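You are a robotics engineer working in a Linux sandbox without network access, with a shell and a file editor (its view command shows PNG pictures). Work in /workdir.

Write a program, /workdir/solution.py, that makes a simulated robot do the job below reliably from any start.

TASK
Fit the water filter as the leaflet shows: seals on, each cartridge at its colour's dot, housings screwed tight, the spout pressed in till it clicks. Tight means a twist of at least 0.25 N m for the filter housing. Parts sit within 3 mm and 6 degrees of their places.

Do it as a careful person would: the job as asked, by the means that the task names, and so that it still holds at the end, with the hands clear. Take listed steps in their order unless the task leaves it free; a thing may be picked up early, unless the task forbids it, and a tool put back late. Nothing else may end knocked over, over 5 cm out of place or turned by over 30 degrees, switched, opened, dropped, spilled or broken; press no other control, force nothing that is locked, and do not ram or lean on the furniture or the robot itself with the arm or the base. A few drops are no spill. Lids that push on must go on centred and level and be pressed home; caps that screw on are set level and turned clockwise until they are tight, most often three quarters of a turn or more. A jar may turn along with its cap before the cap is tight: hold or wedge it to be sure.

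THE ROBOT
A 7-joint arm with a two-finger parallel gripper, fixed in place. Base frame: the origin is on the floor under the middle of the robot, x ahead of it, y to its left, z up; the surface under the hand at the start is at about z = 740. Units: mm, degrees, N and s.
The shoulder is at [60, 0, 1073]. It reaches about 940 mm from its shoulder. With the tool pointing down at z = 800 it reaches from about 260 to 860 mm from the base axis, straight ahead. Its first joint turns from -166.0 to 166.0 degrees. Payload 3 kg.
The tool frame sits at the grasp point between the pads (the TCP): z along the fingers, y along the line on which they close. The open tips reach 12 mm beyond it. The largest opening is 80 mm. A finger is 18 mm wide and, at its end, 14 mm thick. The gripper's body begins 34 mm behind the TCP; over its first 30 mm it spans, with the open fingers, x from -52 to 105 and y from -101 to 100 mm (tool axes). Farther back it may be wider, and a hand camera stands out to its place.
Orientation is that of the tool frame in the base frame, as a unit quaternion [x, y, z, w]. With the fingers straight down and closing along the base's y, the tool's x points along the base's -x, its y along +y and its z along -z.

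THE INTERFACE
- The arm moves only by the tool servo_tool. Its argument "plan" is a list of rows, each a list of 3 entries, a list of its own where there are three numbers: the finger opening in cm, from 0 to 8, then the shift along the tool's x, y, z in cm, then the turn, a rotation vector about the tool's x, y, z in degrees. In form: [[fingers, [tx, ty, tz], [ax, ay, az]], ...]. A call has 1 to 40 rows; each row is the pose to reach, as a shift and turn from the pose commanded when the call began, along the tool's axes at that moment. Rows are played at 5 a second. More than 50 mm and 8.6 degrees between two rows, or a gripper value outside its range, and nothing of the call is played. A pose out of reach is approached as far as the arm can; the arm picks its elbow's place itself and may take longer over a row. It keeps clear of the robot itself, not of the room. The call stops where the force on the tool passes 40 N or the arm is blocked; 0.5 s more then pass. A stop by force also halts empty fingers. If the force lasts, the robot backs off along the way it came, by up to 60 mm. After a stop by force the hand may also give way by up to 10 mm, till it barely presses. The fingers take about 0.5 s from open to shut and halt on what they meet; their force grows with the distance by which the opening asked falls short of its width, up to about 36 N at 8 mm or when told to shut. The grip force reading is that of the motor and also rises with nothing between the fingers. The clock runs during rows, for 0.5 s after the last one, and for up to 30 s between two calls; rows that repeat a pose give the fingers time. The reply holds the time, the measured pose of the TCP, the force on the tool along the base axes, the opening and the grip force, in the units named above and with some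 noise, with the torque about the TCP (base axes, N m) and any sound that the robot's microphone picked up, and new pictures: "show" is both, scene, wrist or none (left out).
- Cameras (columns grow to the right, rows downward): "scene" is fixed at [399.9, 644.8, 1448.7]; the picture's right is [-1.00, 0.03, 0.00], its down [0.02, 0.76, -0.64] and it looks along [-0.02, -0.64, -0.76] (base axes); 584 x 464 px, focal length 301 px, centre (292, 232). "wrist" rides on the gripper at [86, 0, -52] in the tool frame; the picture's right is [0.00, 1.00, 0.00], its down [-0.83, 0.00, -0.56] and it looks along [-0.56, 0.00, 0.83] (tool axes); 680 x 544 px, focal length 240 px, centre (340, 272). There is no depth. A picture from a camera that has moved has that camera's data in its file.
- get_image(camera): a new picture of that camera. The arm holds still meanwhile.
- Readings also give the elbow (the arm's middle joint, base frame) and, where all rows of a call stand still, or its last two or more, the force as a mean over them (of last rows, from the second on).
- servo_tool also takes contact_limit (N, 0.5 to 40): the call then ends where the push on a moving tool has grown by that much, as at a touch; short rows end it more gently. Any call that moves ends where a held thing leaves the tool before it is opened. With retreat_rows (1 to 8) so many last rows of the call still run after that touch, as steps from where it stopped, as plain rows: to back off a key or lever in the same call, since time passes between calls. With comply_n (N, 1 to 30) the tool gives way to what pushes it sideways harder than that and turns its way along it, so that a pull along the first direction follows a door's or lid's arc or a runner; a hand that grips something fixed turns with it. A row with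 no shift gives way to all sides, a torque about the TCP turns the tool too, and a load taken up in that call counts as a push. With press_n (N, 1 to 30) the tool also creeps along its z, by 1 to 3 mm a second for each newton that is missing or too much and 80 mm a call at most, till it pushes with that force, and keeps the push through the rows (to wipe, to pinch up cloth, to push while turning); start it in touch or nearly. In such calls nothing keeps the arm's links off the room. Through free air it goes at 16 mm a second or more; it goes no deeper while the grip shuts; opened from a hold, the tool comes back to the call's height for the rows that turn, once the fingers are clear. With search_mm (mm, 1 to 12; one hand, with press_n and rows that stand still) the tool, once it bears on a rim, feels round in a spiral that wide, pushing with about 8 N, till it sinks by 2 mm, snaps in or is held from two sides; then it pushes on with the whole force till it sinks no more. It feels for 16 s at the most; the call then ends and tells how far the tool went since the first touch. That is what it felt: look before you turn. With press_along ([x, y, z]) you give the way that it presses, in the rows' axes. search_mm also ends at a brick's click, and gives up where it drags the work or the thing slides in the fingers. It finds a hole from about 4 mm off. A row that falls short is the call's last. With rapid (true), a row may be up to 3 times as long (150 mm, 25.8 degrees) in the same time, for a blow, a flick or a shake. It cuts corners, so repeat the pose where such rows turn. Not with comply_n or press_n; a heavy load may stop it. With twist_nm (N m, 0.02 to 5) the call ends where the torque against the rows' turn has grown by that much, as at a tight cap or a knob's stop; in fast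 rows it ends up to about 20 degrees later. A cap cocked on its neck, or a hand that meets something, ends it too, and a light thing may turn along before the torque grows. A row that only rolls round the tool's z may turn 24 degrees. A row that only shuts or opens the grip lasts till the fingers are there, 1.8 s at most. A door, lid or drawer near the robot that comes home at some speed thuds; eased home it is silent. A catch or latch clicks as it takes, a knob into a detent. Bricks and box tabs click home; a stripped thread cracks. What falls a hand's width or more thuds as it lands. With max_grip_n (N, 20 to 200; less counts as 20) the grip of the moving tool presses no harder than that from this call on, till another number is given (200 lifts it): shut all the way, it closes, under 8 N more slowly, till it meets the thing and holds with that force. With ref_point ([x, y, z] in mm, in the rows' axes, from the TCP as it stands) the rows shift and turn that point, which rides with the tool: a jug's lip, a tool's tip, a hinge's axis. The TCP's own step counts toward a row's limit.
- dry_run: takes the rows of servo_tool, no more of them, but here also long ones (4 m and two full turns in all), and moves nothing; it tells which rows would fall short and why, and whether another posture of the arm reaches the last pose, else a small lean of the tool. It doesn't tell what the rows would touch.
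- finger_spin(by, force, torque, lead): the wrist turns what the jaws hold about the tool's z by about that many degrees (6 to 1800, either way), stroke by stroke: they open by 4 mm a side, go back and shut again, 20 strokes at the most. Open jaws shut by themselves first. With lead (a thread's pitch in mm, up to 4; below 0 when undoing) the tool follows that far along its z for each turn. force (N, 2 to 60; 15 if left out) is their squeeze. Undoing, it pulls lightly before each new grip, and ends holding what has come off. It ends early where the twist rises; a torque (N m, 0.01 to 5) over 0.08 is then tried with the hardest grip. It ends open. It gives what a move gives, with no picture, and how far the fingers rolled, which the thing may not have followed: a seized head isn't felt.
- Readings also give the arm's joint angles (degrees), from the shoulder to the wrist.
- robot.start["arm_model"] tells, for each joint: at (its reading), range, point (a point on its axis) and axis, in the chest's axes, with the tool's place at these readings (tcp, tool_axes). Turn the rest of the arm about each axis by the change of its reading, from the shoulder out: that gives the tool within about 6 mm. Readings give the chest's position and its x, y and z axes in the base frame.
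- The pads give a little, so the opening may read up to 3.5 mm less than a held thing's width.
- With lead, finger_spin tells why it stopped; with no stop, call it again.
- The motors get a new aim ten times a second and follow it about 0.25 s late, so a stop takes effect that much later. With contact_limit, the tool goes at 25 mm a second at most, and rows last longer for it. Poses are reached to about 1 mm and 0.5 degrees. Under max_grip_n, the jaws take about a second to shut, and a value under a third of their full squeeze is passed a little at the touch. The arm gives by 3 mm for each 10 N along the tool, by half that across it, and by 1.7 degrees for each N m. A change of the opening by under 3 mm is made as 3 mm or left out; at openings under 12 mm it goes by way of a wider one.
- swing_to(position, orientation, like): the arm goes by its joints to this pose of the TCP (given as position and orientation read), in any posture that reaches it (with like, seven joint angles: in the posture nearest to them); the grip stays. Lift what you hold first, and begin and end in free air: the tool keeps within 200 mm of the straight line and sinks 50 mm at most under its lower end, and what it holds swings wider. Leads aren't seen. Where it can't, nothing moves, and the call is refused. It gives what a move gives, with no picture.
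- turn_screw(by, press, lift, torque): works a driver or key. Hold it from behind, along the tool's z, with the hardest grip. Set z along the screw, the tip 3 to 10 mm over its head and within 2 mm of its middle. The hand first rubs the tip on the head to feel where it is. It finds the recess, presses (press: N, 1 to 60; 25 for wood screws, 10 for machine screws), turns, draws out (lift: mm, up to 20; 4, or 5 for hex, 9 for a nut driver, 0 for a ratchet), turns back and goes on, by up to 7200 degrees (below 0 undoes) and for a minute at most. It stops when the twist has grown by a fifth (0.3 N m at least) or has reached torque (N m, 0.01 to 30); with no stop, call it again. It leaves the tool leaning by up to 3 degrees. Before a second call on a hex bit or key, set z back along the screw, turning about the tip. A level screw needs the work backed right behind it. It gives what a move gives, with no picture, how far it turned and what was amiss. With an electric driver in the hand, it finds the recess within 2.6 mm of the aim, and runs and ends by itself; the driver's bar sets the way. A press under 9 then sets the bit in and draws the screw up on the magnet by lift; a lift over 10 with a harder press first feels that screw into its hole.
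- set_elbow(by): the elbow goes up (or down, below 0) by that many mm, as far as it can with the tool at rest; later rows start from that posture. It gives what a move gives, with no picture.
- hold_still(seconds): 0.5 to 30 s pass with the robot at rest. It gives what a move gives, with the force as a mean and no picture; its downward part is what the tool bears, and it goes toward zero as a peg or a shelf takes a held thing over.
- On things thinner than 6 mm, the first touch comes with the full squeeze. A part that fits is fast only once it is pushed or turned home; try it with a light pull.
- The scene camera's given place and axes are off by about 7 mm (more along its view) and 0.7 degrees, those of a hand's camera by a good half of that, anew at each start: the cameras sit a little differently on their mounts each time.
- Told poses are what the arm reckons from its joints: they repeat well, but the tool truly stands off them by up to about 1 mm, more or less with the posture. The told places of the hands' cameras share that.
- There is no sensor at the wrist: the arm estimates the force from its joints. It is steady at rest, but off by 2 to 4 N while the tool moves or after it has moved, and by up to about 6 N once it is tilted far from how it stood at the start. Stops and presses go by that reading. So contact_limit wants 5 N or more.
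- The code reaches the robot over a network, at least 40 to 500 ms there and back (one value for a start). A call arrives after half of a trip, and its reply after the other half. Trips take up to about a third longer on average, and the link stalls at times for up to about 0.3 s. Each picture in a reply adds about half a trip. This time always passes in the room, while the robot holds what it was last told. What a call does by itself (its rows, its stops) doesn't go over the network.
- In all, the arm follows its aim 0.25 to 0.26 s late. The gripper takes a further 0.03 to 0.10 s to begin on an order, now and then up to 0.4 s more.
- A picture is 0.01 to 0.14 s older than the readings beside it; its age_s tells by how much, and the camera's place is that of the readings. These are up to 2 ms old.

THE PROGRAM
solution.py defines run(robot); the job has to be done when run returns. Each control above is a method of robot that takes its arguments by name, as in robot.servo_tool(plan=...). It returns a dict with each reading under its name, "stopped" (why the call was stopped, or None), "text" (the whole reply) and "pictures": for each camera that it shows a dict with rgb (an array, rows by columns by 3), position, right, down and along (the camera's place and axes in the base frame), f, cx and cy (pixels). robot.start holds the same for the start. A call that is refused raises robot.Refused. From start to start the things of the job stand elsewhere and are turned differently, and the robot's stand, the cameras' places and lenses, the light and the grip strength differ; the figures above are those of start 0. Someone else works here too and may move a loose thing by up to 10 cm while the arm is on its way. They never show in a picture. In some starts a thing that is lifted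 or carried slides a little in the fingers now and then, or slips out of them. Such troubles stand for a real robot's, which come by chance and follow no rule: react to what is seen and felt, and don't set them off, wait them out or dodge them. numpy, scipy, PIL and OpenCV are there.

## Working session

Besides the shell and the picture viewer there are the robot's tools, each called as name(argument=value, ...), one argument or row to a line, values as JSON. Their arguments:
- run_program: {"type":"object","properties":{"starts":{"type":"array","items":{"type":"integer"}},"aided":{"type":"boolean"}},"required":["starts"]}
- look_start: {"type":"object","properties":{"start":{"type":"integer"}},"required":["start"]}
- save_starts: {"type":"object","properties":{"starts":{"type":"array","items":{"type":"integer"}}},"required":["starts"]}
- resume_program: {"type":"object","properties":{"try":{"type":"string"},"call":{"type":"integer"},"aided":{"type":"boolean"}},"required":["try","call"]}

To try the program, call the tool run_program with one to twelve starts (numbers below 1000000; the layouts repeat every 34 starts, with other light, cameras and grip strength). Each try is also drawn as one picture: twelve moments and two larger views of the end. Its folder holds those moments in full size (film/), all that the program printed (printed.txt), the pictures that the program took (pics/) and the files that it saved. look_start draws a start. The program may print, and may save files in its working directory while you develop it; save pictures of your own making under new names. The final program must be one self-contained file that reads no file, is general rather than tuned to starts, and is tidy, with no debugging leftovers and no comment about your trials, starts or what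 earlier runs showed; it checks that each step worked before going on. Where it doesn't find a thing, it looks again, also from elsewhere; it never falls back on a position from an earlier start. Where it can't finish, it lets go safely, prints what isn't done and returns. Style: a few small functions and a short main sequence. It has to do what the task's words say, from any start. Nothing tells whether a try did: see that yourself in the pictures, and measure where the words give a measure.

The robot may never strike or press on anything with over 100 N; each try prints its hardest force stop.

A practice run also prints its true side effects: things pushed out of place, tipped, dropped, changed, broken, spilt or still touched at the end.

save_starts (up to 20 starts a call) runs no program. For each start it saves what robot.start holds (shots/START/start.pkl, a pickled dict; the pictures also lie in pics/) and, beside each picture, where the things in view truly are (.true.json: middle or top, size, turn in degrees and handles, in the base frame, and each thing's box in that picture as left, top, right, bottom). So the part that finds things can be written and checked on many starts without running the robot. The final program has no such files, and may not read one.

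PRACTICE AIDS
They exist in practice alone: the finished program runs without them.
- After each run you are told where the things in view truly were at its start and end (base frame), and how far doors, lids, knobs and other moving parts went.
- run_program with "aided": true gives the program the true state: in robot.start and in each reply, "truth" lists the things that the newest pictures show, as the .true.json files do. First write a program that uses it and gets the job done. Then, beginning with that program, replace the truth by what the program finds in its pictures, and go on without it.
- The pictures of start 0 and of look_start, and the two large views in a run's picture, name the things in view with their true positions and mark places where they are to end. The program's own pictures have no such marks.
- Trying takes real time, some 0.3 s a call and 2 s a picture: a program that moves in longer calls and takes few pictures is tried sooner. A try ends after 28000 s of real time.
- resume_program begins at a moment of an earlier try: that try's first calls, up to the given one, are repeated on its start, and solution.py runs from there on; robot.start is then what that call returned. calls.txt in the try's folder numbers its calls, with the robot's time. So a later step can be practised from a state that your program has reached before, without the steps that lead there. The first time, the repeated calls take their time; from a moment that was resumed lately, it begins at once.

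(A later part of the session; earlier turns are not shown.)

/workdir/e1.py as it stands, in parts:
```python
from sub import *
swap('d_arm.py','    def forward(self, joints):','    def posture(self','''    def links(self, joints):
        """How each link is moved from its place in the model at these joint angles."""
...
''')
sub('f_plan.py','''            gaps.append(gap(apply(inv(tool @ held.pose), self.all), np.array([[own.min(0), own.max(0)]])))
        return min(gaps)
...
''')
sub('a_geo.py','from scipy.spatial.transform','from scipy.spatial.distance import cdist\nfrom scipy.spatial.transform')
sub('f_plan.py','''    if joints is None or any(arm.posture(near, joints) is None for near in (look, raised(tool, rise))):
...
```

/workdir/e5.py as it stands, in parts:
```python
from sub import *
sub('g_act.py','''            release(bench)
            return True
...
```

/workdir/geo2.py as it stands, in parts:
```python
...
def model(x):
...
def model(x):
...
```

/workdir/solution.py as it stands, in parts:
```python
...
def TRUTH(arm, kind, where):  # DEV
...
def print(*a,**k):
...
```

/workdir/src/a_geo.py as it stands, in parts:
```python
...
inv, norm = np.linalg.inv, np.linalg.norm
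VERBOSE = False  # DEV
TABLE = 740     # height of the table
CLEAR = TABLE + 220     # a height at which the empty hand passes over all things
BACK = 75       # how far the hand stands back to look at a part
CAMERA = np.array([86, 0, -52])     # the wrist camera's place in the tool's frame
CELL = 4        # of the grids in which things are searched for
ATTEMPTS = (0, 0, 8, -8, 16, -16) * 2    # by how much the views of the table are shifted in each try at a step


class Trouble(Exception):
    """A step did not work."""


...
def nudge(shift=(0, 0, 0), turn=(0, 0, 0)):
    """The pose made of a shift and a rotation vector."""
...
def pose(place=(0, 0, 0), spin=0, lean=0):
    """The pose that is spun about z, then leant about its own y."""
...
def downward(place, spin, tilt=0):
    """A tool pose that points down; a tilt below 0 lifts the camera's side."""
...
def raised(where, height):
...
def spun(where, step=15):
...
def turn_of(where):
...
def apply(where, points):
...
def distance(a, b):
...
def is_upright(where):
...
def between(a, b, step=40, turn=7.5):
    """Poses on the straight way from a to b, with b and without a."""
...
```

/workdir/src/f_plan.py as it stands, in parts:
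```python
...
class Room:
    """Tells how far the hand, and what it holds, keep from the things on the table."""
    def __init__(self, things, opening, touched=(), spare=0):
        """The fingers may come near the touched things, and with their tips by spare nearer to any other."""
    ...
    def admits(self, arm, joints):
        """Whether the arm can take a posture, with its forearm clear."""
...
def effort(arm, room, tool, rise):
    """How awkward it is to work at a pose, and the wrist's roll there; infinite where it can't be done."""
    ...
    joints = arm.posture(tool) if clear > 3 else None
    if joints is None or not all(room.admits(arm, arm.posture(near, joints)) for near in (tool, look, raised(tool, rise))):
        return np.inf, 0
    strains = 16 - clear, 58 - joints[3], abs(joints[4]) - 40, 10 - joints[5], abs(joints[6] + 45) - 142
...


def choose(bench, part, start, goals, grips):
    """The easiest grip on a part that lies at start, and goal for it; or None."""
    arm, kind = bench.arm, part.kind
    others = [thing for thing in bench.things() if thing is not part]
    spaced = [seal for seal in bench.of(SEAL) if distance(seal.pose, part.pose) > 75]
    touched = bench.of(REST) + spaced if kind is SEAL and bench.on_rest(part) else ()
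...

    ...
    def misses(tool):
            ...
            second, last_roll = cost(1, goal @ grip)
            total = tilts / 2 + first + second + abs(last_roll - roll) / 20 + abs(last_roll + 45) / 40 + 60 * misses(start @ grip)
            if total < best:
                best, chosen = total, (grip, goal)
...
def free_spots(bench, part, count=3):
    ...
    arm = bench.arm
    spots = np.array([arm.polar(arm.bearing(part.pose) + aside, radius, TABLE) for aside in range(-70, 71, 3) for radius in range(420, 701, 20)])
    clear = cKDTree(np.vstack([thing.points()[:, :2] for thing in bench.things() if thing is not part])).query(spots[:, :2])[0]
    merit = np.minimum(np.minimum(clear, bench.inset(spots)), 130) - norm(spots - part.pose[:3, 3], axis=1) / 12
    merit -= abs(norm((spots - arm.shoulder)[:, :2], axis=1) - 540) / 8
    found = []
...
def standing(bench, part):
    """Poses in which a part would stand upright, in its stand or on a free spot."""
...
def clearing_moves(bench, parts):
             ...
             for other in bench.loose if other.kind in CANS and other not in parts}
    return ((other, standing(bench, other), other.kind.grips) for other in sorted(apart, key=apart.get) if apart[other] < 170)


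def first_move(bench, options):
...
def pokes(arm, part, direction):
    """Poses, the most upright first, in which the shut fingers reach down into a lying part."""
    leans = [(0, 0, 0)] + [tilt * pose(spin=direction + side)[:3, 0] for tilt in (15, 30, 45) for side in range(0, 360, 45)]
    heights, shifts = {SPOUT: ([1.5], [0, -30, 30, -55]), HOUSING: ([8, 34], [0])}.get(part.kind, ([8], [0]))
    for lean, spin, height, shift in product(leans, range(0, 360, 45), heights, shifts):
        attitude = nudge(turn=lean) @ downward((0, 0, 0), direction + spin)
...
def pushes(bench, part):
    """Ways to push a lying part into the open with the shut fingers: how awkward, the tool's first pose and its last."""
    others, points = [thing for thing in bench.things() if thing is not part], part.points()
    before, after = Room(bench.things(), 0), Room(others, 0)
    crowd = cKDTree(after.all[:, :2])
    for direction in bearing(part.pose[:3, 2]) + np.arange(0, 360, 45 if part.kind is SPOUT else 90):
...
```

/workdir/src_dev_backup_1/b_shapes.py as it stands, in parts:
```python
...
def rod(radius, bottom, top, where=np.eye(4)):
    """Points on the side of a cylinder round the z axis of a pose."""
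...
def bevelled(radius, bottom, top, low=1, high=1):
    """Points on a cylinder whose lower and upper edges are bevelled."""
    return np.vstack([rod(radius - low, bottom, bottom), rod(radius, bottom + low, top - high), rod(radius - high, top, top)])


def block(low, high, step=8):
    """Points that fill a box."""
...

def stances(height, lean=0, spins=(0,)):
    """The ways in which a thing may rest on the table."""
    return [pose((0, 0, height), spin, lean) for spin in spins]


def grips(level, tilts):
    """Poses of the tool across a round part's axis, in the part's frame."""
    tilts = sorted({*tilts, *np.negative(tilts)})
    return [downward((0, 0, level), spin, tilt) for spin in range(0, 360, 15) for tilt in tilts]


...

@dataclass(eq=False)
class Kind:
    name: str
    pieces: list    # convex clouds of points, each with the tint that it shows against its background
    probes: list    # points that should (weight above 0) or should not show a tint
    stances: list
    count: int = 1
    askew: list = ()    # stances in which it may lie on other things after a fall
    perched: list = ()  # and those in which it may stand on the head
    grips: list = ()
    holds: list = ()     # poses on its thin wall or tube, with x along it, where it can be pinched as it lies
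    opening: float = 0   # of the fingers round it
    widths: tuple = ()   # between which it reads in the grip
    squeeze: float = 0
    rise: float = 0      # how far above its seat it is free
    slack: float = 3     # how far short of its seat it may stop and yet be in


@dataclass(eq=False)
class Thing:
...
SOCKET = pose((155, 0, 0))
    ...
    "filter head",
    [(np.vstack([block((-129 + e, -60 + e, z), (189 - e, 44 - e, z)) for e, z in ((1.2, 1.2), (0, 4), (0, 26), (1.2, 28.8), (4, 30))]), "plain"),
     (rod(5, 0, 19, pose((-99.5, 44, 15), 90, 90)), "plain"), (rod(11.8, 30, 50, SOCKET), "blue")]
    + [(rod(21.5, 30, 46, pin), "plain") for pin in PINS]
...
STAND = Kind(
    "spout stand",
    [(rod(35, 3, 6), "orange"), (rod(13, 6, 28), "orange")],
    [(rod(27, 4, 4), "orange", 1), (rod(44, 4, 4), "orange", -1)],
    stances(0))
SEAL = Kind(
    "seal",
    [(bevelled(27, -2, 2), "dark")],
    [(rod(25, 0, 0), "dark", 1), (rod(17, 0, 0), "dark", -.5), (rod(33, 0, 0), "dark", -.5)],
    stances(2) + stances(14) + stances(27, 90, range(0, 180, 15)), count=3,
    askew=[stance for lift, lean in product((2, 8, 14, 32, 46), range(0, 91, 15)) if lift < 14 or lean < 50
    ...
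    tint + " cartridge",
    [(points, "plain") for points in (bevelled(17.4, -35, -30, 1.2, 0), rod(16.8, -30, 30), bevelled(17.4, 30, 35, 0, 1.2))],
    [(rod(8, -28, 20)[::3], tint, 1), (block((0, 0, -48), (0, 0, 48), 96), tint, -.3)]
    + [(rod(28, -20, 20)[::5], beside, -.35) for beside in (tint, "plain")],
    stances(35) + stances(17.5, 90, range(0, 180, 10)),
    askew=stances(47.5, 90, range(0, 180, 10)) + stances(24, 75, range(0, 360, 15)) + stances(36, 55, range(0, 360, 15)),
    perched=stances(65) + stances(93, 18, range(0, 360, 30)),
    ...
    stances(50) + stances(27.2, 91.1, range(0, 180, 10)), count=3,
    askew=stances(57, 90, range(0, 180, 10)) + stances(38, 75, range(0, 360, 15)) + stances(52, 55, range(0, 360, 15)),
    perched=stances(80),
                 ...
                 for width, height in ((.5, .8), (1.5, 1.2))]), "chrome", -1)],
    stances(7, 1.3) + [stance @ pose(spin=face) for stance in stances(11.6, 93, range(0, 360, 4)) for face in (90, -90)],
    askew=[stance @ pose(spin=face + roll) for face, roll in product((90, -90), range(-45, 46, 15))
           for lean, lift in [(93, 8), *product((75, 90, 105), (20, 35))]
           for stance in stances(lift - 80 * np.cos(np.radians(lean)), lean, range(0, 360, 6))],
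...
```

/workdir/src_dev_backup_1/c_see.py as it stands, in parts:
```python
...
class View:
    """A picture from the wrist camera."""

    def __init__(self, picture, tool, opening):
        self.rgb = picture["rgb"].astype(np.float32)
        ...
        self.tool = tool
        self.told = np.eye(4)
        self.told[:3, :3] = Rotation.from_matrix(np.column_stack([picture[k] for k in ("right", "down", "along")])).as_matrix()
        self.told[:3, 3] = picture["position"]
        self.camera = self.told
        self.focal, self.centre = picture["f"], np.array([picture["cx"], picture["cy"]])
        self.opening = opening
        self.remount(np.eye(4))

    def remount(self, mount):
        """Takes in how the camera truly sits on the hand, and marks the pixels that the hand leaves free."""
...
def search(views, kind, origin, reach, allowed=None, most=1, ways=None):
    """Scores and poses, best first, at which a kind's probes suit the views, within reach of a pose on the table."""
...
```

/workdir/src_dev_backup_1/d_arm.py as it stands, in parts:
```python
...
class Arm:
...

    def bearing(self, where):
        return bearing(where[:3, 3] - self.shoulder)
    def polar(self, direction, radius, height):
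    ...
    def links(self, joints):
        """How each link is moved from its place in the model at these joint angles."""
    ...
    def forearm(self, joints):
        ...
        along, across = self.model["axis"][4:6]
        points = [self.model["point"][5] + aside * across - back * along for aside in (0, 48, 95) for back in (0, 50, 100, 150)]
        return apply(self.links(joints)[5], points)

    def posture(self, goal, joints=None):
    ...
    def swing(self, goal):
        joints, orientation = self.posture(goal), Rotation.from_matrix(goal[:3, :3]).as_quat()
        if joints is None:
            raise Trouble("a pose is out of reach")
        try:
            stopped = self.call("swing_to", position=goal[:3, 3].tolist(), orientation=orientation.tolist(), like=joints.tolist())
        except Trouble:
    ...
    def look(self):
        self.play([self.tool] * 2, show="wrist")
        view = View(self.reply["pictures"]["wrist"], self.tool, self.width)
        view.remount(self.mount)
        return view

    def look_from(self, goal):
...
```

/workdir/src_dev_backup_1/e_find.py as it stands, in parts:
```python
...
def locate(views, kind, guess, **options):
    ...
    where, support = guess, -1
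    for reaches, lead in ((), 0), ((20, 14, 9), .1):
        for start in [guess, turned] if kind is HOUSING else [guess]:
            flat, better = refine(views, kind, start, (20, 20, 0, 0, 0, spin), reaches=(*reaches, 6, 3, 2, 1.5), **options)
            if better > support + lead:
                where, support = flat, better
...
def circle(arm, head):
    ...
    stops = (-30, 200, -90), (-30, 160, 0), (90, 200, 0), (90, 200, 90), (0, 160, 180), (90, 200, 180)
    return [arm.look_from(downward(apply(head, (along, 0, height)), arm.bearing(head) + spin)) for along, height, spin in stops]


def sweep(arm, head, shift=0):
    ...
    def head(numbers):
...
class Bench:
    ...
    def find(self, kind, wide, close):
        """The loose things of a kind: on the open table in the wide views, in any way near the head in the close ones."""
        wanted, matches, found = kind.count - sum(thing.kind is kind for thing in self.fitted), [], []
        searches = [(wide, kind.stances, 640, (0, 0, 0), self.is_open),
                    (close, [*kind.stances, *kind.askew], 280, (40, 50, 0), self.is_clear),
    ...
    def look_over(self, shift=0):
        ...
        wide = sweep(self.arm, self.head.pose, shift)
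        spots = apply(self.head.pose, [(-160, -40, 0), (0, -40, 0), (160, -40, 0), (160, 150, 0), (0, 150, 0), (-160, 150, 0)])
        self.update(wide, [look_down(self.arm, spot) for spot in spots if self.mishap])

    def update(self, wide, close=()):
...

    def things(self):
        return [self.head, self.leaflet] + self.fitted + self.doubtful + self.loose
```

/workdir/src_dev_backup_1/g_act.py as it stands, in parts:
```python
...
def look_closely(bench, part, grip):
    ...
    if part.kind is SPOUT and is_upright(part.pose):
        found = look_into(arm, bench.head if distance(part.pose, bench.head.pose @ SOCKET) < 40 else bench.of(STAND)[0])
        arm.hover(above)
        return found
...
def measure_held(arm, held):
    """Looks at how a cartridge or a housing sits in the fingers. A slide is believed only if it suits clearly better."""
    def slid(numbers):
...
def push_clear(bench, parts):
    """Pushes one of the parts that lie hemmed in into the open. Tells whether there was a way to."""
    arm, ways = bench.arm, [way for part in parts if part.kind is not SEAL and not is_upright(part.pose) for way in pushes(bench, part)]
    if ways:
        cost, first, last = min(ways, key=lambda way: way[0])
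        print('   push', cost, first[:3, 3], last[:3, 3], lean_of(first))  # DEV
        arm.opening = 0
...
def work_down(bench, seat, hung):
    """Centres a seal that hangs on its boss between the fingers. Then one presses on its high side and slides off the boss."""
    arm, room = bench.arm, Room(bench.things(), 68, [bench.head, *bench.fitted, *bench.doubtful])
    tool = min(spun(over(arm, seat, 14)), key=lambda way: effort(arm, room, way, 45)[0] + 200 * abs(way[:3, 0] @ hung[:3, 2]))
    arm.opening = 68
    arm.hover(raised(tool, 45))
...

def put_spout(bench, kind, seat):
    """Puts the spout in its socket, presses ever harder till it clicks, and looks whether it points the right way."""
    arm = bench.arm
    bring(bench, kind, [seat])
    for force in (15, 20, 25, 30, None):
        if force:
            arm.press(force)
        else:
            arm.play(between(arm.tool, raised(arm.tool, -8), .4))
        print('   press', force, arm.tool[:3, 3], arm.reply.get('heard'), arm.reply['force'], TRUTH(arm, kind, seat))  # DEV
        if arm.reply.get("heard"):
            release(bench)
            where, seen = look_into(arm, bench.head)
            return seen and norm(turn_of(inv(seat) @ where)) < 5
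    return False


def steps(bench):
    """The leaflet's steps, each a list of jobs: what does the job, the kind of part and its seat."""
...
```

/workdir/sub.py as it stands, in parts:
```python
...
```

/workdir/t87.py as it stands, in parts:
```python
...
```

```bash
cd /workdir && grep -l CRASH runs/0{2[5-9],3*}_start*/dbg.txt | head; python - <<'E'
from sub import *
# shapes
sub('b_shapes.py','''    return np.vstack([rod(radius - low, bottom, bottom), rod(radius, bottom + low, top - high), rod(radius - high, top, top)])
''','''    ends = rod(radius - low, bottom, bottom), rod(radius - high, top, top)
    return np.vstack([ends[0], rod(radius, bottom + low, top - high), ends[1]])
''')
sub('b_shapes.py','''    [(np.vstack([block((-129 + e, -60 + e, z), (189 - e, 44 - e, z)) for e, z in ((1.2, 1.2), (0, 4), (0, 26), (1.2, 28.8), (4, 30))]), "plain"),
''','''    [(np.vstack([block((-129 + inset, -60 + inset, z), (189 - inset, 44 - inset, z))
                 for inset, z in ((1.2, 1.2), (0, 4), (0, 26), (1.2, 28.8), (4, 30))]), "plain"),
''')
sub('b_shapes.py','''    [(points, "plain") for points in (bevelled(17.4, -35, -30, 1.2, 0), rod(16.8, -30, 30), bevelled(17.4, 30, 35, 0, 1.2))],
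''','''    [(points, "plain")
     for points in (bevelled(17.4, -35, -30, 1.2, 0), rod(16.8, -30, 30), bevelled(17.4, 30, 35, 0, 1.2))],
''')
sub('b_shapes.py','''def stances(height, lean=0, spins=(0,)):
    """The ways in which a thing may rest on the table."""
    return [pose((0, 0, height), spin, lean) for spin in spins]
''','''def stances(height, lean=0, spins=(0,)):
    """The ways in which a thing may rest on the table."""
    return [pose((0, 0, height), spin, lean) for spin in spins]


def propped(level, low, high):
    """The ways in which a cartridge or a housing may lie on other things, by the height of its middle in each."""
    around = range(0, 360, 15)
    return stances(level, 90, range(0, 180, 10)) + stances(low, 75, around) + stances(high, 55, around)
''')
sub('b_shapes.py','''askew=stances(47.5, 90, range(0, 180, 10)) + stances(24, 75, range(0, 360, 15)) + stances(36, 55, range(0, 360, 15)),''','askew=propped(47.5, 24, 36),')
sub('b_shapes.py','''askew=stances(57, 90, range(0, 180, 10)) + stances(38, 75, range(0, 360, 15)) + stances(52, 55, range(0, 360, 15)),''','askew=propped(57, 38, 52),')
sub('b_shapes.py','''    stances(7, 1.3) + [stance @ pose(spin=face) for stance in stances(11.6, 93, range(0, 360, 4)) for face in (90, -90)],
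''','''    stances(7, 1.3)
    + [stance @ pose(spin=face) for stance in stances(11.6, 93, range(0, 360, 4)) for face in (90, -90)],
''')
swap('b_shapes.py','@dataclass(eq=False)\nclass Kind','@dataclass(eq=False)\nclass Thing','''@dataclass(eq=False)
class Kind:
    name: str
    pieces: list          # convex clouds of points, each with the tint that it shows against its background
    probes: list          # points that should (weight above 0) or should not show a tint
    stances: list         # in which it rests on the table, the upright one first
    count: int = 1
    askew: list = ()      # stances in which it may lie on other things after a fall
    perched: list = ()    # stances in which it may stand on the head after a fall
    grips: list = ()      # poses of the tool, in the part's frame
    holds: list = ()      # poses on its thin wall or tube, with x along it, where it can be pinched as it lies
    opening: float = 0    # of the fingers round it
    widths: tuple = ()    # between which it reads in the grip
    squeeze: float = 0
    rise: float = 0       # how far above its seat it is free
    slack: float = 3      # how far short of its seat it may stop and yet be in


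''')
swap('a_geo.py','TABLE = 740','\n\nclass Trouble','''TABLE = 740                             # height of the table
CLEAR = TABLE + 220                     # a height at which the empty hand passes over all things
BACK = 75                               # how far the hand stands back to look at a part
CAMERA = np.array([86, 0, -52])         # the wrist camera's place in the tool's frame
CELL = 4                                # of the grids in which things are searched for
ATTEMPTS = (0, 0, 8, -8, 16, -16) * 2   # by how much the views of the table are turned in each try at a step
''')
# seeing
sub('c_see.py','''        self.told = np.eye(4)
        self.told[:3, :3] = Rotation.from_matrix(np.column_stack([picture[k] for k in ("right", "down", "along")])).as_matrix()
        self.told[:3, 3] = picture["position"]
        self.camera = self.told
''','''        self.told = nudge(picture["position"], turn_of(np.array([picture[k] for k in ("right", "down", "along")]).T))
''')
sub('c_see.py','def __init__(self, picture, tool, opening):','def __init__(self, picture, tool, opening, mount):')
sub('c_see.py','self.remount(np.eye(4))','self.remount(mount)')
sub('d_arm.py','''        view = View(self.reply["pictures"]["wrist"], self.tool, self.width)
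        view.remount(self.mount)
        return view
''','''        return View(self.reply["pictures"]["wrist"], self.tool, self.width, self.mount)
''')
# arm
sub('d_arm.py','''        points = [self.model["point"][5] + aside * across - back * along for aside in (0, 48, 95) for back in (0, 50, 100, 150)]
        return apply(self.links(joints)[5], points)
''','''        offsets = [aside * across - back * along for aside in (0, 48, 95) for back in (0, 50, 100, 150)]
        return apply(self.links(joints)[5], self.model["point"][5] + offsets)
''')
sub('d_arm.py','''        joints, orientation = self.posture(goal), Rotation.from_matrix(goal[:3, :3]).as_quat()
''','''        joints, orientation = self.posture(goal), Rotation.from_matrix(goal[:3, :3]).as_quat().tolist()
''')
sub('d_arm.py','orientation=orientation.tolist()','orientation=orientation')
sub('d_arm.py','''    def bearing(self, where):''','''    def heard(self, sound):
        return sound in (self.reply.get("heard") or "")

    def bearing(self, where):''')
# finding
sub('e_find.py','''            flat, better = refine(views, kind, start, (20, 20, 0, 0, 0, spin), reaches=(*reaches, 6, 3, 2, 1.5), **options)
''','''            flat, better = refine(views, kind, start, (20, 20, 0, 0, 0, spin), reaches=reaches, **options)
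''')
sub('e_find.py','for reaches, lead in ((), 0), ((20, 14, 9), .1):','for reaches, lead in ((6, 3, 2, 1.5), 0), ((20, 14, 9, 6, 3, 2, 1.5), .1):')
sub('e_find.py','''    return [arm.look_from(downward(apply(head, (along, 0, height)), arm.bearing(head) + spin)) for along, height, spin in stops]
''','''    return [arm.look_from(downward(apply(head, (along, 0, height)), arm.bearing(head) + spin))
            for along, height, spin in stops]
''')
sub('e_find.py','''"""The loose things of a kind: on the open table in the wide views, in any way near the head in the close ones."""''','''"""The loose things of a kind: on the open table in the wide views, anyhow near the head in the close ones."""''')
swap('e_find.py','        searches = [(wide','                faint = ','''        head = self.head.pose
        searches = [(wide, head, 640, self.is_open, kind.stances),
                    (close, head @ nudge((40, 50, 0)), 280, self.is_clear, [*kind.stances, *kind.askew]),
                    (close, head, 200, self.is_over_head, kind.perched)]
        for views, origin, reach, allowed, ways in searches:
            if not (wanted and views and ways):
                continue
            for score, guess in search(views, kind, origin, reach, allowed, kind.count + 3, ways):
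''')
sub('e_find.py','''        spots = apply(self.head.pose, [(-160, -40, 0), (0, -40, 0), (160, -40, 0), (160, 150, 0), (0, 150, 0), (-160, 150, 0)])
        self.update(wide, [look_down(self.arm, spot) for spot in spots if self.mishap])
''','''        spots = (-160, -40, 0), (0, -40, 0), (160, -40, 0), (160, 150, 0), (0, 150, 0), (-160, 150, 0)
        self.update(wide, [look_down(self.arm, spot) for spot in apply(self.head.pose, spots) if self.mishap])
''')
# planning
sub('f_plan.py','''    if joints is None or not all(room.admits(arm, arm.posture(near, joints)) for near in (tool, look, raised(tool, rise))):
''','''    stops = tool, look, raised(tool, rise)
    if joints is None or not all(room.admits(arm, arm.posture(stop, joints)) for stop in stops):
''')
sub('f_plan.py','''            total = tilts / 2 + first + second + abs(last_roll - roll) / 20 + abs(last_roll + 45) / 40 + 60 * misses(start @ grip)
''','''            rolling = abs(last_roll - roll) / 20 + abs(last_roll + 45) / 40
            total = tilts / 2 + first + second + rolling + 60 * misses(start @ grip)
''')
sub('f_plan.py','''    spots = np.array([arm.polar(arm.bearing(part.pose) + aside, radius, TABLE) for aside in range(-70, 71, 3) for radius in range(420, 701, 20)])
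    clear = cKDTree(np.vstack([thing.points()[:, :2] for thing in bench.things() if thing is not part])).query(spots[:, :2])[0]
''','''    spots = np.array([arm.polar(arm.bearing(part.pose) + aside, radius, TABLE)
                      for aside in range(-70, 71, 3) for radius in range(420, 701, 20)])
    clear = cKDTree(np.vstack([thing.points()[:, :2] for thing in bench.things(but=part)])).query(spots[:, :2])[0]
''')
sub('e_find.py','''    def things(self):
        return [self.head, self.leaflet] + self.fitted + self.doubtful + self.loose
''','''    def things(self, but=None):
        everything = [self.head, self.leaflet] + self.fitted + self.doubtful + self.loose
        return [thing for thing in everything if thing is not but]
''')
sub('f_plan.py','''    arm, kind = bench.arm, part.kind
    others = [thing for thing in bench.things() if thing is not part]
''','''    arm, kind, others = bench.arm, part.kind, bench.things(but=part)
''')
sub('f_plan.py','''    others, points = [thing for thing in bench.things() if thing is not part], part.points()
    before, after = Room(bench.things(), 0), Room(others, 0)
''','''    points, before, after = part.points(), Room(bench.things(), 0), Room(bench.things(but=part), 0)
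''')
sub('f_plan.py','''    return ((other, standing(bench, other), other.kind.grips) for other in sorted(apart, key=apart.get) if apart[other] < 170)
''','''    return ((other, standing(bench, other), other.kind.grips)
            for other in sorted(apart, key=apart.get) if apart[other] < 170)
''')
sub('f_plan.py','''    leans = [(0, 0, 0)] + [tilt * pose(spin=direction + side)[:3, 0] for tilt in (15, 30, 45) for side in range(0, 360, 45)]
''','''    leans = [(0, 0, 0)] + [tilt * pose(spin=direction + side)[:3, 0]
                           for tilt in (15, 30, 45) for side in range(0, 360, 45)]
''')
sub('f_plan.py','''"""Ways to push a lying part into the open with the shut fingers: how awkward, the tool's first pose and its last."""''','''"""Ways to push a lying part into the open with the shut fingers: how awkward, the first pose and the last."""''')
# handling
sub('g_act.py','''"""Looks at how a cartridge or a housing sits in the fingers. A slide is believed only if it suits clearly better."""''','''"""Looks at how a cartridge or a housing sits in the fingers. A slide counts only if it suits clearly better."""''')
sub('g_act.py','''    arm, ways = bench.arm, [way for part in parts if part.kind is not SEAL and not is_upright(part.pose) for way in pushes(bench, part)]
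''','''    fallen = [part for part in parts if part.kind is not SEAL and not is_upright(part.pose)]
    arm, ways = bench.arm, [way for part in fallen for way in pushes(bench, part)]
''')
sub('g_act.py','''"""Centres a seal that hangs on its boss between the fingers. Then one presses on its high side and slides off the boss."""''','''"""Centres a seal that hangs on its boss. Then a finger presses on its high side and slides off the boss."""''')
sub('g_act.py','''    tool = min(spun(over(arm, seat, 14)), key=lambda way: effort(arm, room, way, 45)[0] + 200 * abs(way[:3, 0] @ hung[:3, 2]))
''','''    ways = spun(over(arm, seat, 14))
    tool = min(ways, key=lambda way: effort(arm, room, way, 45)[0] + 200 * abs(way[:3, 0] @ hung[:3, 2]))
''')
sub('g_act.py','''        found = look_into(arm, bench.head if distance(part.pose, bench.head.pose @ SOCKET) < 40 else bench.of(STAND)[0])
''','''        stands = [stand for stand in bench.of(STAND) if distance(part.pose, stand.pose) < 40]
        found = look_into(arm, stands[0] if stands else bench.head)
''')
swap('g_act.py','def put_spout','def steps','''def put_spout(bench, kind, seat):
    """Puts the spout in its socket, presses ever harder till it clicks, and looks whether it points the right way."""
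    arm, forces = bench.arm, [15, 20, 25, 30]
    bring(bench, kind, [seat])
    while forces and not arm.heard("snap"):
        arm.press(forces.pop(0))
        print('   press', 30 - 5 * len(forces), arm.tool[:3, 3], arm.reply.get('heard'), arm.reply['force'], TRUTH(arm, kind, seat))  # DEV
    if not arm.heard("snap"):
        arm.play(between(arm.tool, raised(arm.tool, -8), .4))
    if not arm.heard("snap"):
        return False
    release(bench)
    where, seen = look_into(arm, bench.head)
    return seen and norm(turn_of(inv(seat) @ where)) < 5


''')
E
cat > final.sh <<'E'
#!/bin/bash
# the tidy program, without the lines for development
cd /workdir; cat src/[a-g]_*.py | grep -v '# DEV' | python -c "
import sys,re
s=sys.stdin.read().rstrip()+'\n'
sys.stdout.write(re.sub(r'\n{4,}','\n\n\n',s))" > solution.py; python -m py_compile solution.py
E
chmod +x final.sh; ./final.sh; wc -l solution.py; awk 'length>120 {print length": "$0}' solution.py; grep -n 'View(' *.py | grep -v '^solution' | head; python - <<'E'
import ast,builtins,collections
t=ast.parse(open('/workdir/solution.py').read())
names=collections.Counter(n.id for n in ast.walk(t) if isinstance(n,ast.Name) and isinstance(n.ctx,ast.Load)); attrs=collections.Counter(n.attr for n in ast.walk(t) if isinstance(n,ast.Attribute) and isinstance(n.ctx,ast.Load))
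for n in ast.walk(t):
    if isinstance(n,(ast.FunctionDef,ast.ClassDef)) and not names[n.name] and not attrs[n.name]: print('unused def',n.name)
    if isinstance(n,ast.alias) and not names[n.asname or n.name]: print('unused import',n.name)
    if isinstance(n,ast.Attribute) and isinstance(n.ctx,ast.Store) and not attrs[n.attr]: print('unused attr',n.attr)
for f in ast.walk(t):
    if isinstance(f,ast.FunctionDef):
        st={n.id for n in ast.walk(f) if isinstance(n,ast.Name) and isinstance(n.ctx,ast.Store)}|{a.arg for a in f.args.args}; ld={n.id for n in ast.walk(f) if isinstance(n,ast.Name) and isinstance(n.ctx,ast.Load)}
        if st-ld-{'_','self'}: print(f.name,st-ld-{'_'})
for n in t.body:
    if isinstance(n,ast.Assign):
        for x in ast.walk(n.targets[0]):
            if isinstance(x,ast.Name) and not names[x.id]: print('unused const',x.id)
print(sorted(((f.end_lineno-f.lineno+1,f.name) for f in ast.walk(t) if isinstance(f,ast.FunctionDef)),reverse=True)[:8])
E
```

```text
1349 solution.py
121:             stopped = self.call("swing_to", position=goal[:3, 3].tolist(), orientation=orientation, like=joints.tolist())
mklay.py:7:    v=View(s['pictures']['scene'],nudge((0,0,5000)),80); v.free[:]=1
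mklay.py:23:        w=View(s['pictures']['wrist'],toolof(s),80)
rl.py:15:        v=View(p,toolof(e),e['width']); v.truth=e.get('truth'); v.n=n; v.file=f
t1.py:9:    return View(d,c@inv(MT),op)
unused def run
unused def __init__
unused def __init__
unused def __init__
unused def __init__
unused def __call__
push_clear {'cost'}
[(29, 'choose'), (29, 'bring'), (21, 'work_through'), (21, 'search'), (20, 'fit'), (19, 'pushes'), (19, 'find'), (18, 'take')]
```

```bash
cd /workdir && python - <<'E'
from sub import *
sub('d_arm.py','''        joints, orientation = self.posture(goal), Rotation.from_matrix(goal[:3, :3]).as_quat().tolist()
''','''        joints, turn = self.posture(goal), Rotation.from_matrix(goal[:3, :3]).as_quat()
''')
sub('d_arm.py','orientation=orientation,','orientation=turn.tolist(),')
sub('d_arm.py','''            stopped = self.call("swing_to", position=goal[:3, 3].tolist(), orientation=turn.tolist(), like=joints.tolist())
''','''            stopped = self.call("swing_to", position=goal[:3, 3].tolist(), orientation=turn.tolist(),
                                like=joints.tolist())
''')
sub('g_act.py','''        cost, first, last = min(ways, key=lambda way: way[0])
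        print('   push', cost, ''','''        _, first, last = min(ways, key=lambda way: way[0])
        print('   push', _, ''')
E
sed -i "s/v=View(p,toolof(e),e\['width'\])/v=View(p,toolof(e),e['width'],np.eye(4))/" rl.py; ./build.sh; export OMP_NUM_THREADS=1 OPENBLAS_NUM_THREADS=1; timeout 500 python t87.py | tail -3 | cut -c1-600
```

```text
[('seal rest', array([-23., 115.,   0.]), 0), ('spout stand', array([186., 121.,   0.]), 0), ('seal', array([-22., 115.,  14.]), 0), ('seal', array([-100.,  128.,   14.]), 0), ('seal', array([ 57., 102.,  14.]), 0), ('housing', array([ 336., -100.,   50.]), 0), ('housing', array([458.,  -2.,  50.]), 0), ('housing', array([-141., -253.,   50.]), 0), ('white cartridge', array([-75.,   1.,  93.]), 18), ('spout', array([186., 121.,   7.]), 1)] 18.60089921951294
   choose whi 9 18/13/26 0/0/42
(array([638.93, 364.89, 833.  ]), array([637.45, 375.09, 821.  ]), array([637.45, 375.09, 821.  ]))
```

run_program(
  starts=[150,151,152,153,154,155,156,157,158,159,160,161],
  aided=false,
)

```text
start 150: the program ran to its end; ended at 916 s after 359 calls; force stops 0; side effects: none; picture: runs/037_start150/film.png
truly, at the start (base frame, mm): black seal middle [816.0, 239.0, 754.0], turned -102.0 degrees; white cartridge middle [592.0, 458.0, 775.0], turned 31.0 degrees; black seal middle [799.0, 161.0, 754.0], turned -102.0 degrees; black cartridge middle [807.0, 360.0, 775.0], turned 54.0 degrees; black seal middle [782.0, 83.0, 754.0], turned -102.0 degrees; orange cartridge middle [633.0, 287.0, 775.0], turned 162.0 degrees; filter housing middle [570.0, 14.0, 767.0], turned -81.0 degrees; filter housing middle [596.0, -190.0, 767.0], turned 89.0 degrees; filter housing middle [744.0, -185.0, 767.0], turned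 17.0 degrees; spout middle [772.0, -59.0, 818.0], turned 1.0 degrees; spout stand middle [772.0, -29.0, 754.0], turned -89.0 degrees
truly, at the end (base frame, mm): white cartridge middle [688.0, 225.0, 821.0], turned 11.0 degrees; black cartridge middle [688.0, 140.0, 821.0], turned 51.0 degrees; orange cartridge middle [688.0, 55.0, 821.0], turned 139.0 degrees; filter housing middle [688.0, 225.0, 825.0], turned -32.0 degrees; filter housing middle [688.0, 140.0, 825.0], turned -62.0 degrees; filter housing middle [688.0, 55.0, 825.0], turned -63.0 degrees; spout middle [660.0, -14.0, 841.0], turned -92.0 degrees; spout stand middle [772.0, -28.0, 754.0], turned -89.0 degrees; seal rest middle [799.0, 161.0, 746.0], turned -102.0 degrees; leaflet middle [975.0, 101.0, 873.0], turned -92.0 degrees

start 151: the program ran to its end; ended at 1418 s after 742 calls; force stops 0; side effects: wf cartridge2 on the floor; picture: runs/037_start151/film.png
truly, at the start (base frame, mm): black seal middle [749.0, 150.0, 754.0], turned -101.0 degrees; white cartridge middle [494.0, 193.0, 775.0], turned 68.0 degrees; black seal middle [734.0, 72.0, 754.0], turned -101.0 degrees; black cartridge middle [608.0, 209.0, 775.0], turned -152.0 degrees; black seal middle [719.0, -7.0, 754.0], turned -101.0 degrees; orange cartridge middle [486.0, 132.0, 775.0], turned 89.0 degrees; filter housing middle [460.0, -337.0, 767.0], turned 7.0 degrees; filter housing middle [702.0, -451.0, 767.0], turned 110.0 degrees; filter housing middle [588.0, -357.0, 767.0], turned -180.0 degrees; spout middle [742.0, -219.0, 818.0], turned 1.0 degrees; seal rest middle [734.0, 72.0, 746.0], turned -101.0 degrees
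truly, at the end (base frame, mm): black seal middle [638.0, 76.0, 772.0], turned -126.0 degrees; white cartridge middle [638.0, 75.0, 821.0], turned 50.0 degrees; black seal middle [638.0, -11.0, 772.0], turned -102.0 degrees; black cartridge middle [638.0, -10.0, 821.0], turned -164.0 degrees; black seal middle [638.0, -95.0, 772.0], turned -117.0 degrees; filter housing middle [401.0, -469.0, 790.0], turned -109.0 degrees; filter housing middle [618.0, -423.0, 790.0], turned -111.0 degrees; filter housing middle [497.0, -317.0, 790.0], turned -97.0 degrees; spout middle [742.0, -219.0, 818.0], turned 1.0 degrees; spout stand middle [741.0, -189.0, 754.0], turned -89.0 degrees; seal rest middle [734.0, 72.0, 746.0], turned -101.0 degrees; leaflet middle [920.0, -14.0, 873.0], turned -87.0 degrees
A try failed: stopped in row 1: the held thing left the tool; the commanded pose is now the measured one
A try failed: stopped in row 4: the held thing left the tool; the commanded pose is now the measured one
A try failed: no orange cartridge was found
A try failed: no orange cartridge was found
A try failed: no orange cartridge was found
A try failed: no orange cartridge was found
A try failed: no orange cartridge was found
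A try failed: no orange cartridge was found
A try failed: no orange cartridge was found
A try failed: no orange cartridge was found
A try failed: no orange cartridge was found
A try failed: no orange cartridge was found
Not done: cartridges, housings, spout (too many tries failed)

start 152: the program ran to its end; ended at 1031 s after 458 calls; force stops 0; side effects: none; picture: runs/037_start152/film.png
truly, at the start (base frame, mm): black seal middle [730.0, 261.0, 754.0], turned -94.0 degrees; white cartridge middle [736.0, 451.0, 775.0], turned -121.0 degrees; black seal middle [725.0, 181.0, 754.0], turned -94.0 degrees; black cartridge middle [740.0, 348.0, 775.0], turned -122.0 degrees; black seal middle [719.0, 102.0, 754.0], turned -94.0 degrees; orange cartridge middle [493.0, 193.0, 775.0], turned 145.0 degrees; filter housing middle [473.0, -165.0, 767.0], turned -95.0 degrees; filter housing middle [725.0, -350.0, 767.0], turned -172.0 degrees; filter housing middle [716.0, -248.0, 767.0], turned -180.0 degrees; spout middle [755.0, -123.0, 818.0], turned -3.0 degrees
truly, at the end (base frame, mm): white cartridge middle [638.0, 175.0, 821.0], turned -135.0 degrees; black cartridge middle [638.0, 90.0, 821.0], turned -134.0 degrees; orange cartridge middle [638.0, 5.0, 821.0], turned 113.0 degrees; filter housing middle [638.0, 5.0, 825.0], turned -75.0 degrees; filter housing middle [638.0, 175.0, 825.0], turned -110.0 degrees; filter housing middle [638.0, 90.0, 825.0], turned -95.0 degrees; spout middle [610.0, -65.0, 841.0], turned -90.0 degrees; spout stand middle [756.0, -93.0, 754.0], turned -93.0 degrees; seal rest middle [724.0, 181.0, 746.0], turned -94.0 degrees; leaflet middle [919.0, 15.0, 873.0], turned -91.0 degrees
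A try failed: the housing is not where it was
A try failed: stopped in row 3: the held thing left the tool; the commanded pose is now the measured one

start 153: the program ran to its end; ended at 1488 s after 642 calls; force stops 1, the hardest at 40 N; side effects: none; picture: runs/037_start153/film.png
truly, at the start (base frame, mm): black seal middle [808.0, 279.0, 754.0], turned -89.0 degrees; white cartridge middle [772.0, 406.0, 775.0], turned 21.0 degrees; black seal middle [810.0, 199.0, 754.0], turned -89.0 degrees; black cartridge middle [740.0, 289.0, 775.0], turned 127.0 degrees; black seal middle [811.0, 119.0, 754.0], turned -89.0 degrees; orange cartridge middle [608.0, 428.0, 775.0], turned -134.0 degrees; filter housing middle [620.0, -105.0, 767.0], turned 40.0 degrees; filter housing middle [720.0, -264.0, 767.0], turned 47.0 degrees; filter housing middle [762.0, -131.0, 767.0], turned 0.0 degrees; spout middle [805.0, -37.0, 818.0], turned 2.0 degrees
truly, at the end (base frame, mm): white cartridge middle [688.0, 226.0, 821.0], turned 15.0 degrees; black cartridge middle [688.0, 141.0, 821.0], turned 108.0 degrees; orange cartridge middle [688.0, 56.0, 821.0], turned -164.0 degrees; filter housing middle [688.0, 140.0, 825.0], turned -73.0 degrees; filter housing middle [688.0, 55.0, 825.0], turned -68.0 degrees; filter housing middle [688.0, 225.0, 825.0], turned -40.0 degrees; spout middle [660.0, -15.0, 841.0], turned -90.0 degrees; spout stand middle [803.0, -7.0, 754.0], turned -88.0 degrees; seal rest middle [809.0, 200.0, 746.0], turned -89.0 degrees; leaflet middle [969.0, 116.0, 873.0], turned -91.0 degrees
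A try failed: the housing is not where it was
A try failed: stopped in row 1: the held thing left the tool; the commanded pose is now the measured one
A try failed: stopped in row 5: the held thing left the tool; the commanded pose is now the measured one

start 154: the program ran to its end; ended at 854 s after 371 calls; force stops 0; side effects: none; picture: runs/037_start154/film.png
truly, at the start (base frame, mm): black seal middle [762.0, 191.0, 754.0], turned -92.0 degrees; white cartridge middle [538.0, 271.0, 775.0], turned -99.0 degrees; black seal middle [759.0, 111.0, 754.0], turned -92.0 degrees; black cartridge middle [692.0, 235.0, 775.0], turned -75.0 degrees; black seal middle [755.0, 31.0, 754.0], turned -92.0 degrees; orange cartridge middle [623.0, 291.0, 775.0], turned 71.0 degrees; filter housing middle [505.0, -134.0, 767.0], turned -164.0 degrees; filter housing middle [629.0, -321.0, 767.0], turned -93.0 degrees; filter housing middle [675.0, -185.0, 767.0], turned -48.0 degrees; spout middle [760.0, -110.0, 818.0], turned 0.0 degrees
truly, at the end (base frame, mm): white cartridge middle [638.0, 175.0, 821.0], turned -112.0 degrees; black cartridge middle [638.0, 90.0, 821.0], turned -102.0 degrees; orange cartridge middle [638.0, 5.0, 821.0], turned 41.0 degrees; filter housing middle [638.0, 5.0, 825.0], turned -115.0 degrees; filter housing middle [638.0, 90.0, 825.0], turned -46.0 degrees; filter housing middle [638.0, 175.0, 825.0], turned -39.0 degrees; spout middle [610.0, -65.0, 841.0], turned -91.0 degrees; spout stand middle [760.0, -80.0, 754.0], turned -90.0 degrees; seal rest middle [758.0, 112.0, 746.0], turned -92.0 degrees; leaflet middle [914.0, 104.0, 873.0], turned -90.0 degrees

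start 155: the program ran to its end; ended at 1125 s after 527 calls; force stops 0; side effects: none; picture: runs/037_start155/film.png
truly, at the start (base frame, mm): black seal middle [757.0, 311.0, 754.0], turned -92.0 degrees; white cartridge middle [548.0, 458.0, 775.0], turned 166.0 degrees; black seal middle [755.0, 231.0, 754.0], turned -92.0 degrees; black cartridge middle [631.0, 474.0, 775.0], turned -17.0 degrees; black seal middle [752.0, 151.0, 754.0], turned -92.0 degrees; orange cartridge middle [547.0, 264.0, 775.0], turned 54.0 degrees; filter housing middle [558.0, -80.0, 767.0], turned -139.0 degrees; filter housing middle [723.0, -199.0, 767.0], turned -166.0 degrees; filter housing middle [736.0, -109.0, 790.0], turned -92.0 degrees; spout middle [727.0, -3.0, 818.0], turned -18.0 degrees
truly, at the end (base frame, mm): white cartridge middle [638.0, 275.0, 821.0], turned 160.0 degrees; black cartridge middle [638.0, 190.0, 821.0], turned -38.0 degrees; orange cartridge middle [638.0, 105.0, 821.0], turned 41.0 degrees; filter housing middle [638.0, 190.0, 825.0], turned -48.0 degrees; filter housing middle [638.0, 105.0, 825.0], turned -43.0 degrees; filter housing middle [638.0, 275.0, 825.0], turned -68.0 degrees; spout middle [610.0, 35.0, 841.0], turned -89.0 degrees; spout stand middle [735.0, 25.0, 754.0], turned -109.0 degrees; seal rest middle [755.0, 232.0, 746.0], turned -92.0 degrees; leaflet middle [922.0, 161.0, 873.0], turned -91.0 degrees
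A try failed: stopped in row 1: the held thing left the tool; the commanded pose is now the measured one
A try failed: no housing was found
A try failed: no housing was found
A try failed: stopped in row 3: the held thing left the tool; the commanded pose is now the measured one

start 156: the program ran to its end; ended at 1064 s after 420 calls; force stops 0; side effects: none; picture: runs/037_start156/film.png
truly, at the start (base frame, mm): black seal middle [750.0, 306.0, 754.0], turned -97.0 degrees; white cartridge middle [468.0, 452.0, 775.0], turned 102.0 degrees; black seal middle [740.0, 226.0, 754.0], turned -97.0 degrees; black cartridge middle [560.0, 286.0, 775.0], turned -75.0 degrees; black seal middle [731.0, 147.0, 754.0], turned -97.0 degrees; orange cartridge middle [454.0, 259.0, 775.0], turned -87.0 degrees; filter housing middle [517.0, -53.0, 767.0], turned 2.0 degrees; filter housing middle [564.0, -211.0, 767.0], turned 102.0 degrees; filter housing middle [783.0, -92.0, 790.0], turned -127.0 degrees; spout middle [744.0, 9.0, 818.0], turned 9.0 degrees
truly, at the end (base frame, mm): white cartridge middle [638.0, 276.0, 821.0], turned 82.0 degrees; black cartridge middle [638.0, 190.0, 821.0], turned -163.0 degrees; orange cartridge middle [638.0, 105.0, 821.0], turned -105.0 degrees; filter housing middle [638.0, 105.0, 825.0], turned -61.0 degrees; filter housing middle [638.0, 190.0, 825.0], turned -41.0 degrees; filter housing middle [638.0, 275.0, 825.0], turned -98.0 degrees; spout middle [610.0, 36.0, 841.0], turned -91.0 degrees; spout stand middle [739.0, 39.0, 754.0], turned -80.0 degrees; seal rest middle [740.0, 225.0, 746.0], turned -97.0 degrees
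A try failed: stopped in row 1: the held thing left the tool; the commanded pose is now the measured one

start 157: the program ran to its end; ended at 902 s after 412 calls; force stops 0; side effects: none; picture: runs/037_start157/film.png
truly, at the start (base frame, mm): black seal middle [746.0, 294.0, 754.0], turned -90.0 degrees; white cartridge middle [542.0, 559.0, 775.0], turned 118.0 degrees; black seal middle [747.0, 214.0, 754.0], turned -90.0 degrees; black cartridge middle [642.0, 462.0, 775.0], turned -47.0 degrees; black seal middle [748.0, 134.0, 754.0], turned -90.0 degrees; orange cartridge middle [457.0, 250.0, 775.0], turned 118.0 degrees; filter housing middle [513.0, -101.0, 767.0], turned -6.0 degrees; filter housing middle [698.0, -181.0, 790.0], turned -79.0 degrees; filter housing middle [672.0, -81.0, 767.0], turned -120.0 degrees; spout middle [767.0, -1.0, 818.0], turned 3.0 degrees
truly, at the end (base frame, mm): white cartridge middle [638.0, 275.0, 821.0], turned 95.0 degrees; black cartridge middle [638.0, 190.0, 821.0], turned -71.0 degrees; orange cartridge middle [639.0, 105.0, 821.0], turned 89.0 degrees; filter housing middle [638.0, 105.0, 825.0], turned -47.0 degrees; filter housing middle [638.0, 190.0, 825.0], turned -51.0 degrees; filter housing middle [638.0, 275.0, 825.0], turned -58.0 degrees; spout middle [610.0, 35.0, 841.0], turned -90.0 degrees; spout stand middle [765.0, 28.0, 754.0], turned -87.0 degrees; seal rest middle [747.0, 214.0, 746.0], turned -90.0 degrees
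A try failed: stopped in row 3: the held thing left the tool; the commanded pose is now the measured one

start 158: the program ran to its end; ended at 745 s after 343 calls; force stops 0; side effects: none; picture: runs/037_start158/film.png
truly, at the start (base frame, mm): black seal middle [773.0, 336.0, 754.0], turned -96.0 degrees; white cartridge middle [647.0, 481.0, 775.0], turned 127.0 degrees; black seal middle [765.0, 256.0, 754.0], turned -96.0 degrees; black cartridge middle [564.0, 379.0, 775.0], turned 173.0 degrees; black seal middle [756.0, 177.0, 754.0], turned -96.0 degrees; orange cartridge middle [461.0, 322.0, 775.0], turned 82.0 degrees; filter housing middle [417.0, 56.0, 767.0], turned 116.0 degrees; filter housing middle [597.0, -256.0, 767.0], turned 46.0 degrees; filter housing middle [752.0, -133.0, 767.0], turned -150.0 degrees; spout middle [734.0, 7.0, 818.0], turned 5.0 degrees
truly, at the end (base frame, mm): white cartridge middle [638.0, 275.0, 821.0], turned 107.0 degrees; black cartridge middle [638.0, 191.0, 821.0], turned 151.0 degrees; orange cartridge middle [638.0, 105.0, 821.0], turned 50.0 degrees; filter housing middle [638.0, 275.0, 825.0], turned -47.0 degrees; filter housing middle [638.0, 105.0, 825.0], turned -60.0 degrees; filter housing middle [638.0, 190.0, 825.0], turned -53.0 degrees; spout middle [610.0, 35.0, 841.0], turned -91.0 degrees; spout stand middle [731.0, 37.0, 754.0], turned -85.0 degrees; seal rest middle [764.0, 256.0, 746.0], turned -96.0 degrees

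start 159: the program ran to its end; ended at 861 s after 381 calls; force stops 0; side effects: none; picture: runs/037_start159/film.png
truly, at the start (base frame, mm): black seal middle [772.0, 404.0, 754.0], turned -90.0 degrees; white cartridge middle [567.0, 522.0, 775.0], turned 126.0 degrees; black seal middle [772.0, 324.0, 754.0], turned -90.0 degrees; black cartridge middle [711.0, 550.0, 775.0], turned 161.0 degrees; black seal middle [772.0, 244.0, 754.0], turned -90.0 degrees; orange cartridge middle [427.0, 431.0, 775.0], turned -47.0 degrees; filter housing middle [463.0, 21.0, 767.0], turned -143.0 degrees; filter housing middle [682.0, -143.0, 767.0], turned -16.0 degrees; filter housing middle [692.0, 2.0, 767.0], turned -84.0 degrees; spout middle [758.0, 104.0, 818.0], turned 0.0 degrees
truly, at the end (base frame, mm): white cartridge middle [638.0, 376.0, 821.0], turned 113.0 degrees; black cartridge middle [639.0, 290.0, 821.0], turned -138.0 degrees; orange cartridge middle [638.0, 205.0, 821.0], turned -83.0 degrees; filter housing middle [638.0, 205.0, 825.0], turned -52.0 degrees; filter housing middle [638.0, 290.0, 825.0], turned -28.0 degrees; filter housing middle [638.0, 375.0, 825.0], turned -36.0 degrees; spout middle [610.0, 135.0, 841.0], turned -90.0 degrees; spout stand middle [758.0, 134.0, 754.0], turned -90.0 degrees; seal rest middle [771.0, 327.0, 746.0], turned -90.0 degrees

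start 160: the program ran to its end; ended at 1129 s after 494 calls; force stops 0; side effects: none; picture: runs/037_start160/film.png
truly, at the start (base frame, mm): black seal middle [709.0, 384.0, 754.0], turned -78.0 degrees; white cartridge middle [486.0, 460.0, 775.0], turned 81.0 degrees; black seal middle [726.0, 306.0, 754.0], turned -78.0 degrees; black cartridge middle [646.0, 477.0, 775.0], turned -94.0 degrees; black seal middle [742.0, 227.0, 754.0], turned -78.0 degrees; orange cartridge middle [564.0, 372.0, 775.0], turned 49.0 degrees; filter housing middle [484.0, -94.0, 767.0], turned 87.0 degrees; filter housing middle [675.0, -247.0, 767.0], turned -99.0 degrees; filter housing middle [675.0, -39.0, 767.0], turned 5.0 degrees; spout middle [767.0, -34.0, 818.0], turned -9.0 degrees
truly, at the end (base frame, mm): white cartridge middle [638.0, 275.0, 821.0], turned 57.0 degrees; black cartridge middle [638.0, 190.0, 821.0], turned -108.0 degrees; orange cartridge middle [638.0, 105.0, 821.0], turned 29.0 degrees; filter housing middle [638.0, 190.0, 825.0], turned -41.0 degrees; filter housing middle [638.0, 105.0, 825.0], turned -73.0 degrees; filter housing middle [638.0, 275.0, 825.0], turned -22.0 degrees; spout middle [610.0, 35.0, 841.0], turned -91.0 degrees; spout stand middle [772.0, -5.0, 754.0], turned -100.0 degrees; seal rest middle [726.0, 305.0, 746.0], turned -78.0 degrees
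A try failed: there is no way to take the housing
A try failed: there is no way to take the housing

start 161: the program ran to its end; ended at 1288 s after 585 calls; force stops 0; side effects: none; picture: runs/037_start161/film.png
truly, at the start (base frame, mm): black seal middle [759.0, 465.0, 754.0], turned -91.0 degrees; white cartridge middle [391.0, 495.0, 775.0], turned -100.0 degrees; black seal middle [757.0, 385.0, 754.0], turned -91.0 degrees; black cartridge middle [686.0, 524.0, 775.0], turned 52.0 degrees; black seal middle [755.0, 305.0, 754.0], turned -91.0 degrees; orange cartridge middle [536.0, 540.0, 775.0], turned 96.0 degrees; filter housing middle [498.0, 114.0, 767.0], turned -23.0 degrees; filter housing middle [625.0, 40.0, 767.0], turned 165.0 degrees; filter housing middle [754.0, -18.0, 767.0], turned 80.0 degrees; spout middle [733.0, 131.0, 818.0], turned -24.0 degrees
truly, at the end (base frame, mm): white cartridge middle [638.0, 426.0, 821.0], turned -119.0 degrees; black cartridge middle [638.0, 340.0, 821.0], turned 27.0 degrees; orange cartridge middle [638.0, 255.0, 821.0], turned 70.0 degrees; filter housing middle [638.0, 255.0, 825.0], turned -89.0 degrees; filter housing middle [638.0, 340.0, 825.0], turned -50.0 degrees; filter housing middle [638.0, 425.0, 825.0], turned 30.0 degrees; spout middle [610.0, 186.0, 841.0], turned -91.0 degrees; spout stand middle [745.0, 158.0, 754.0], turned -115.0 degrees; seal rest middle [758.0, 391.0, 746.0], turned -91.0 degrees; leaflet middle [922.0, 236.0, 873.0], turned -89.0 degrees
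A try failed: the housing is not where it was
A try failed: stopped in row 3: the held thing left the tool; the commanded pose is now the measured one
A try failed: stopped in row 1: the held thing left the tool; the commanded pose is now the measured one
```

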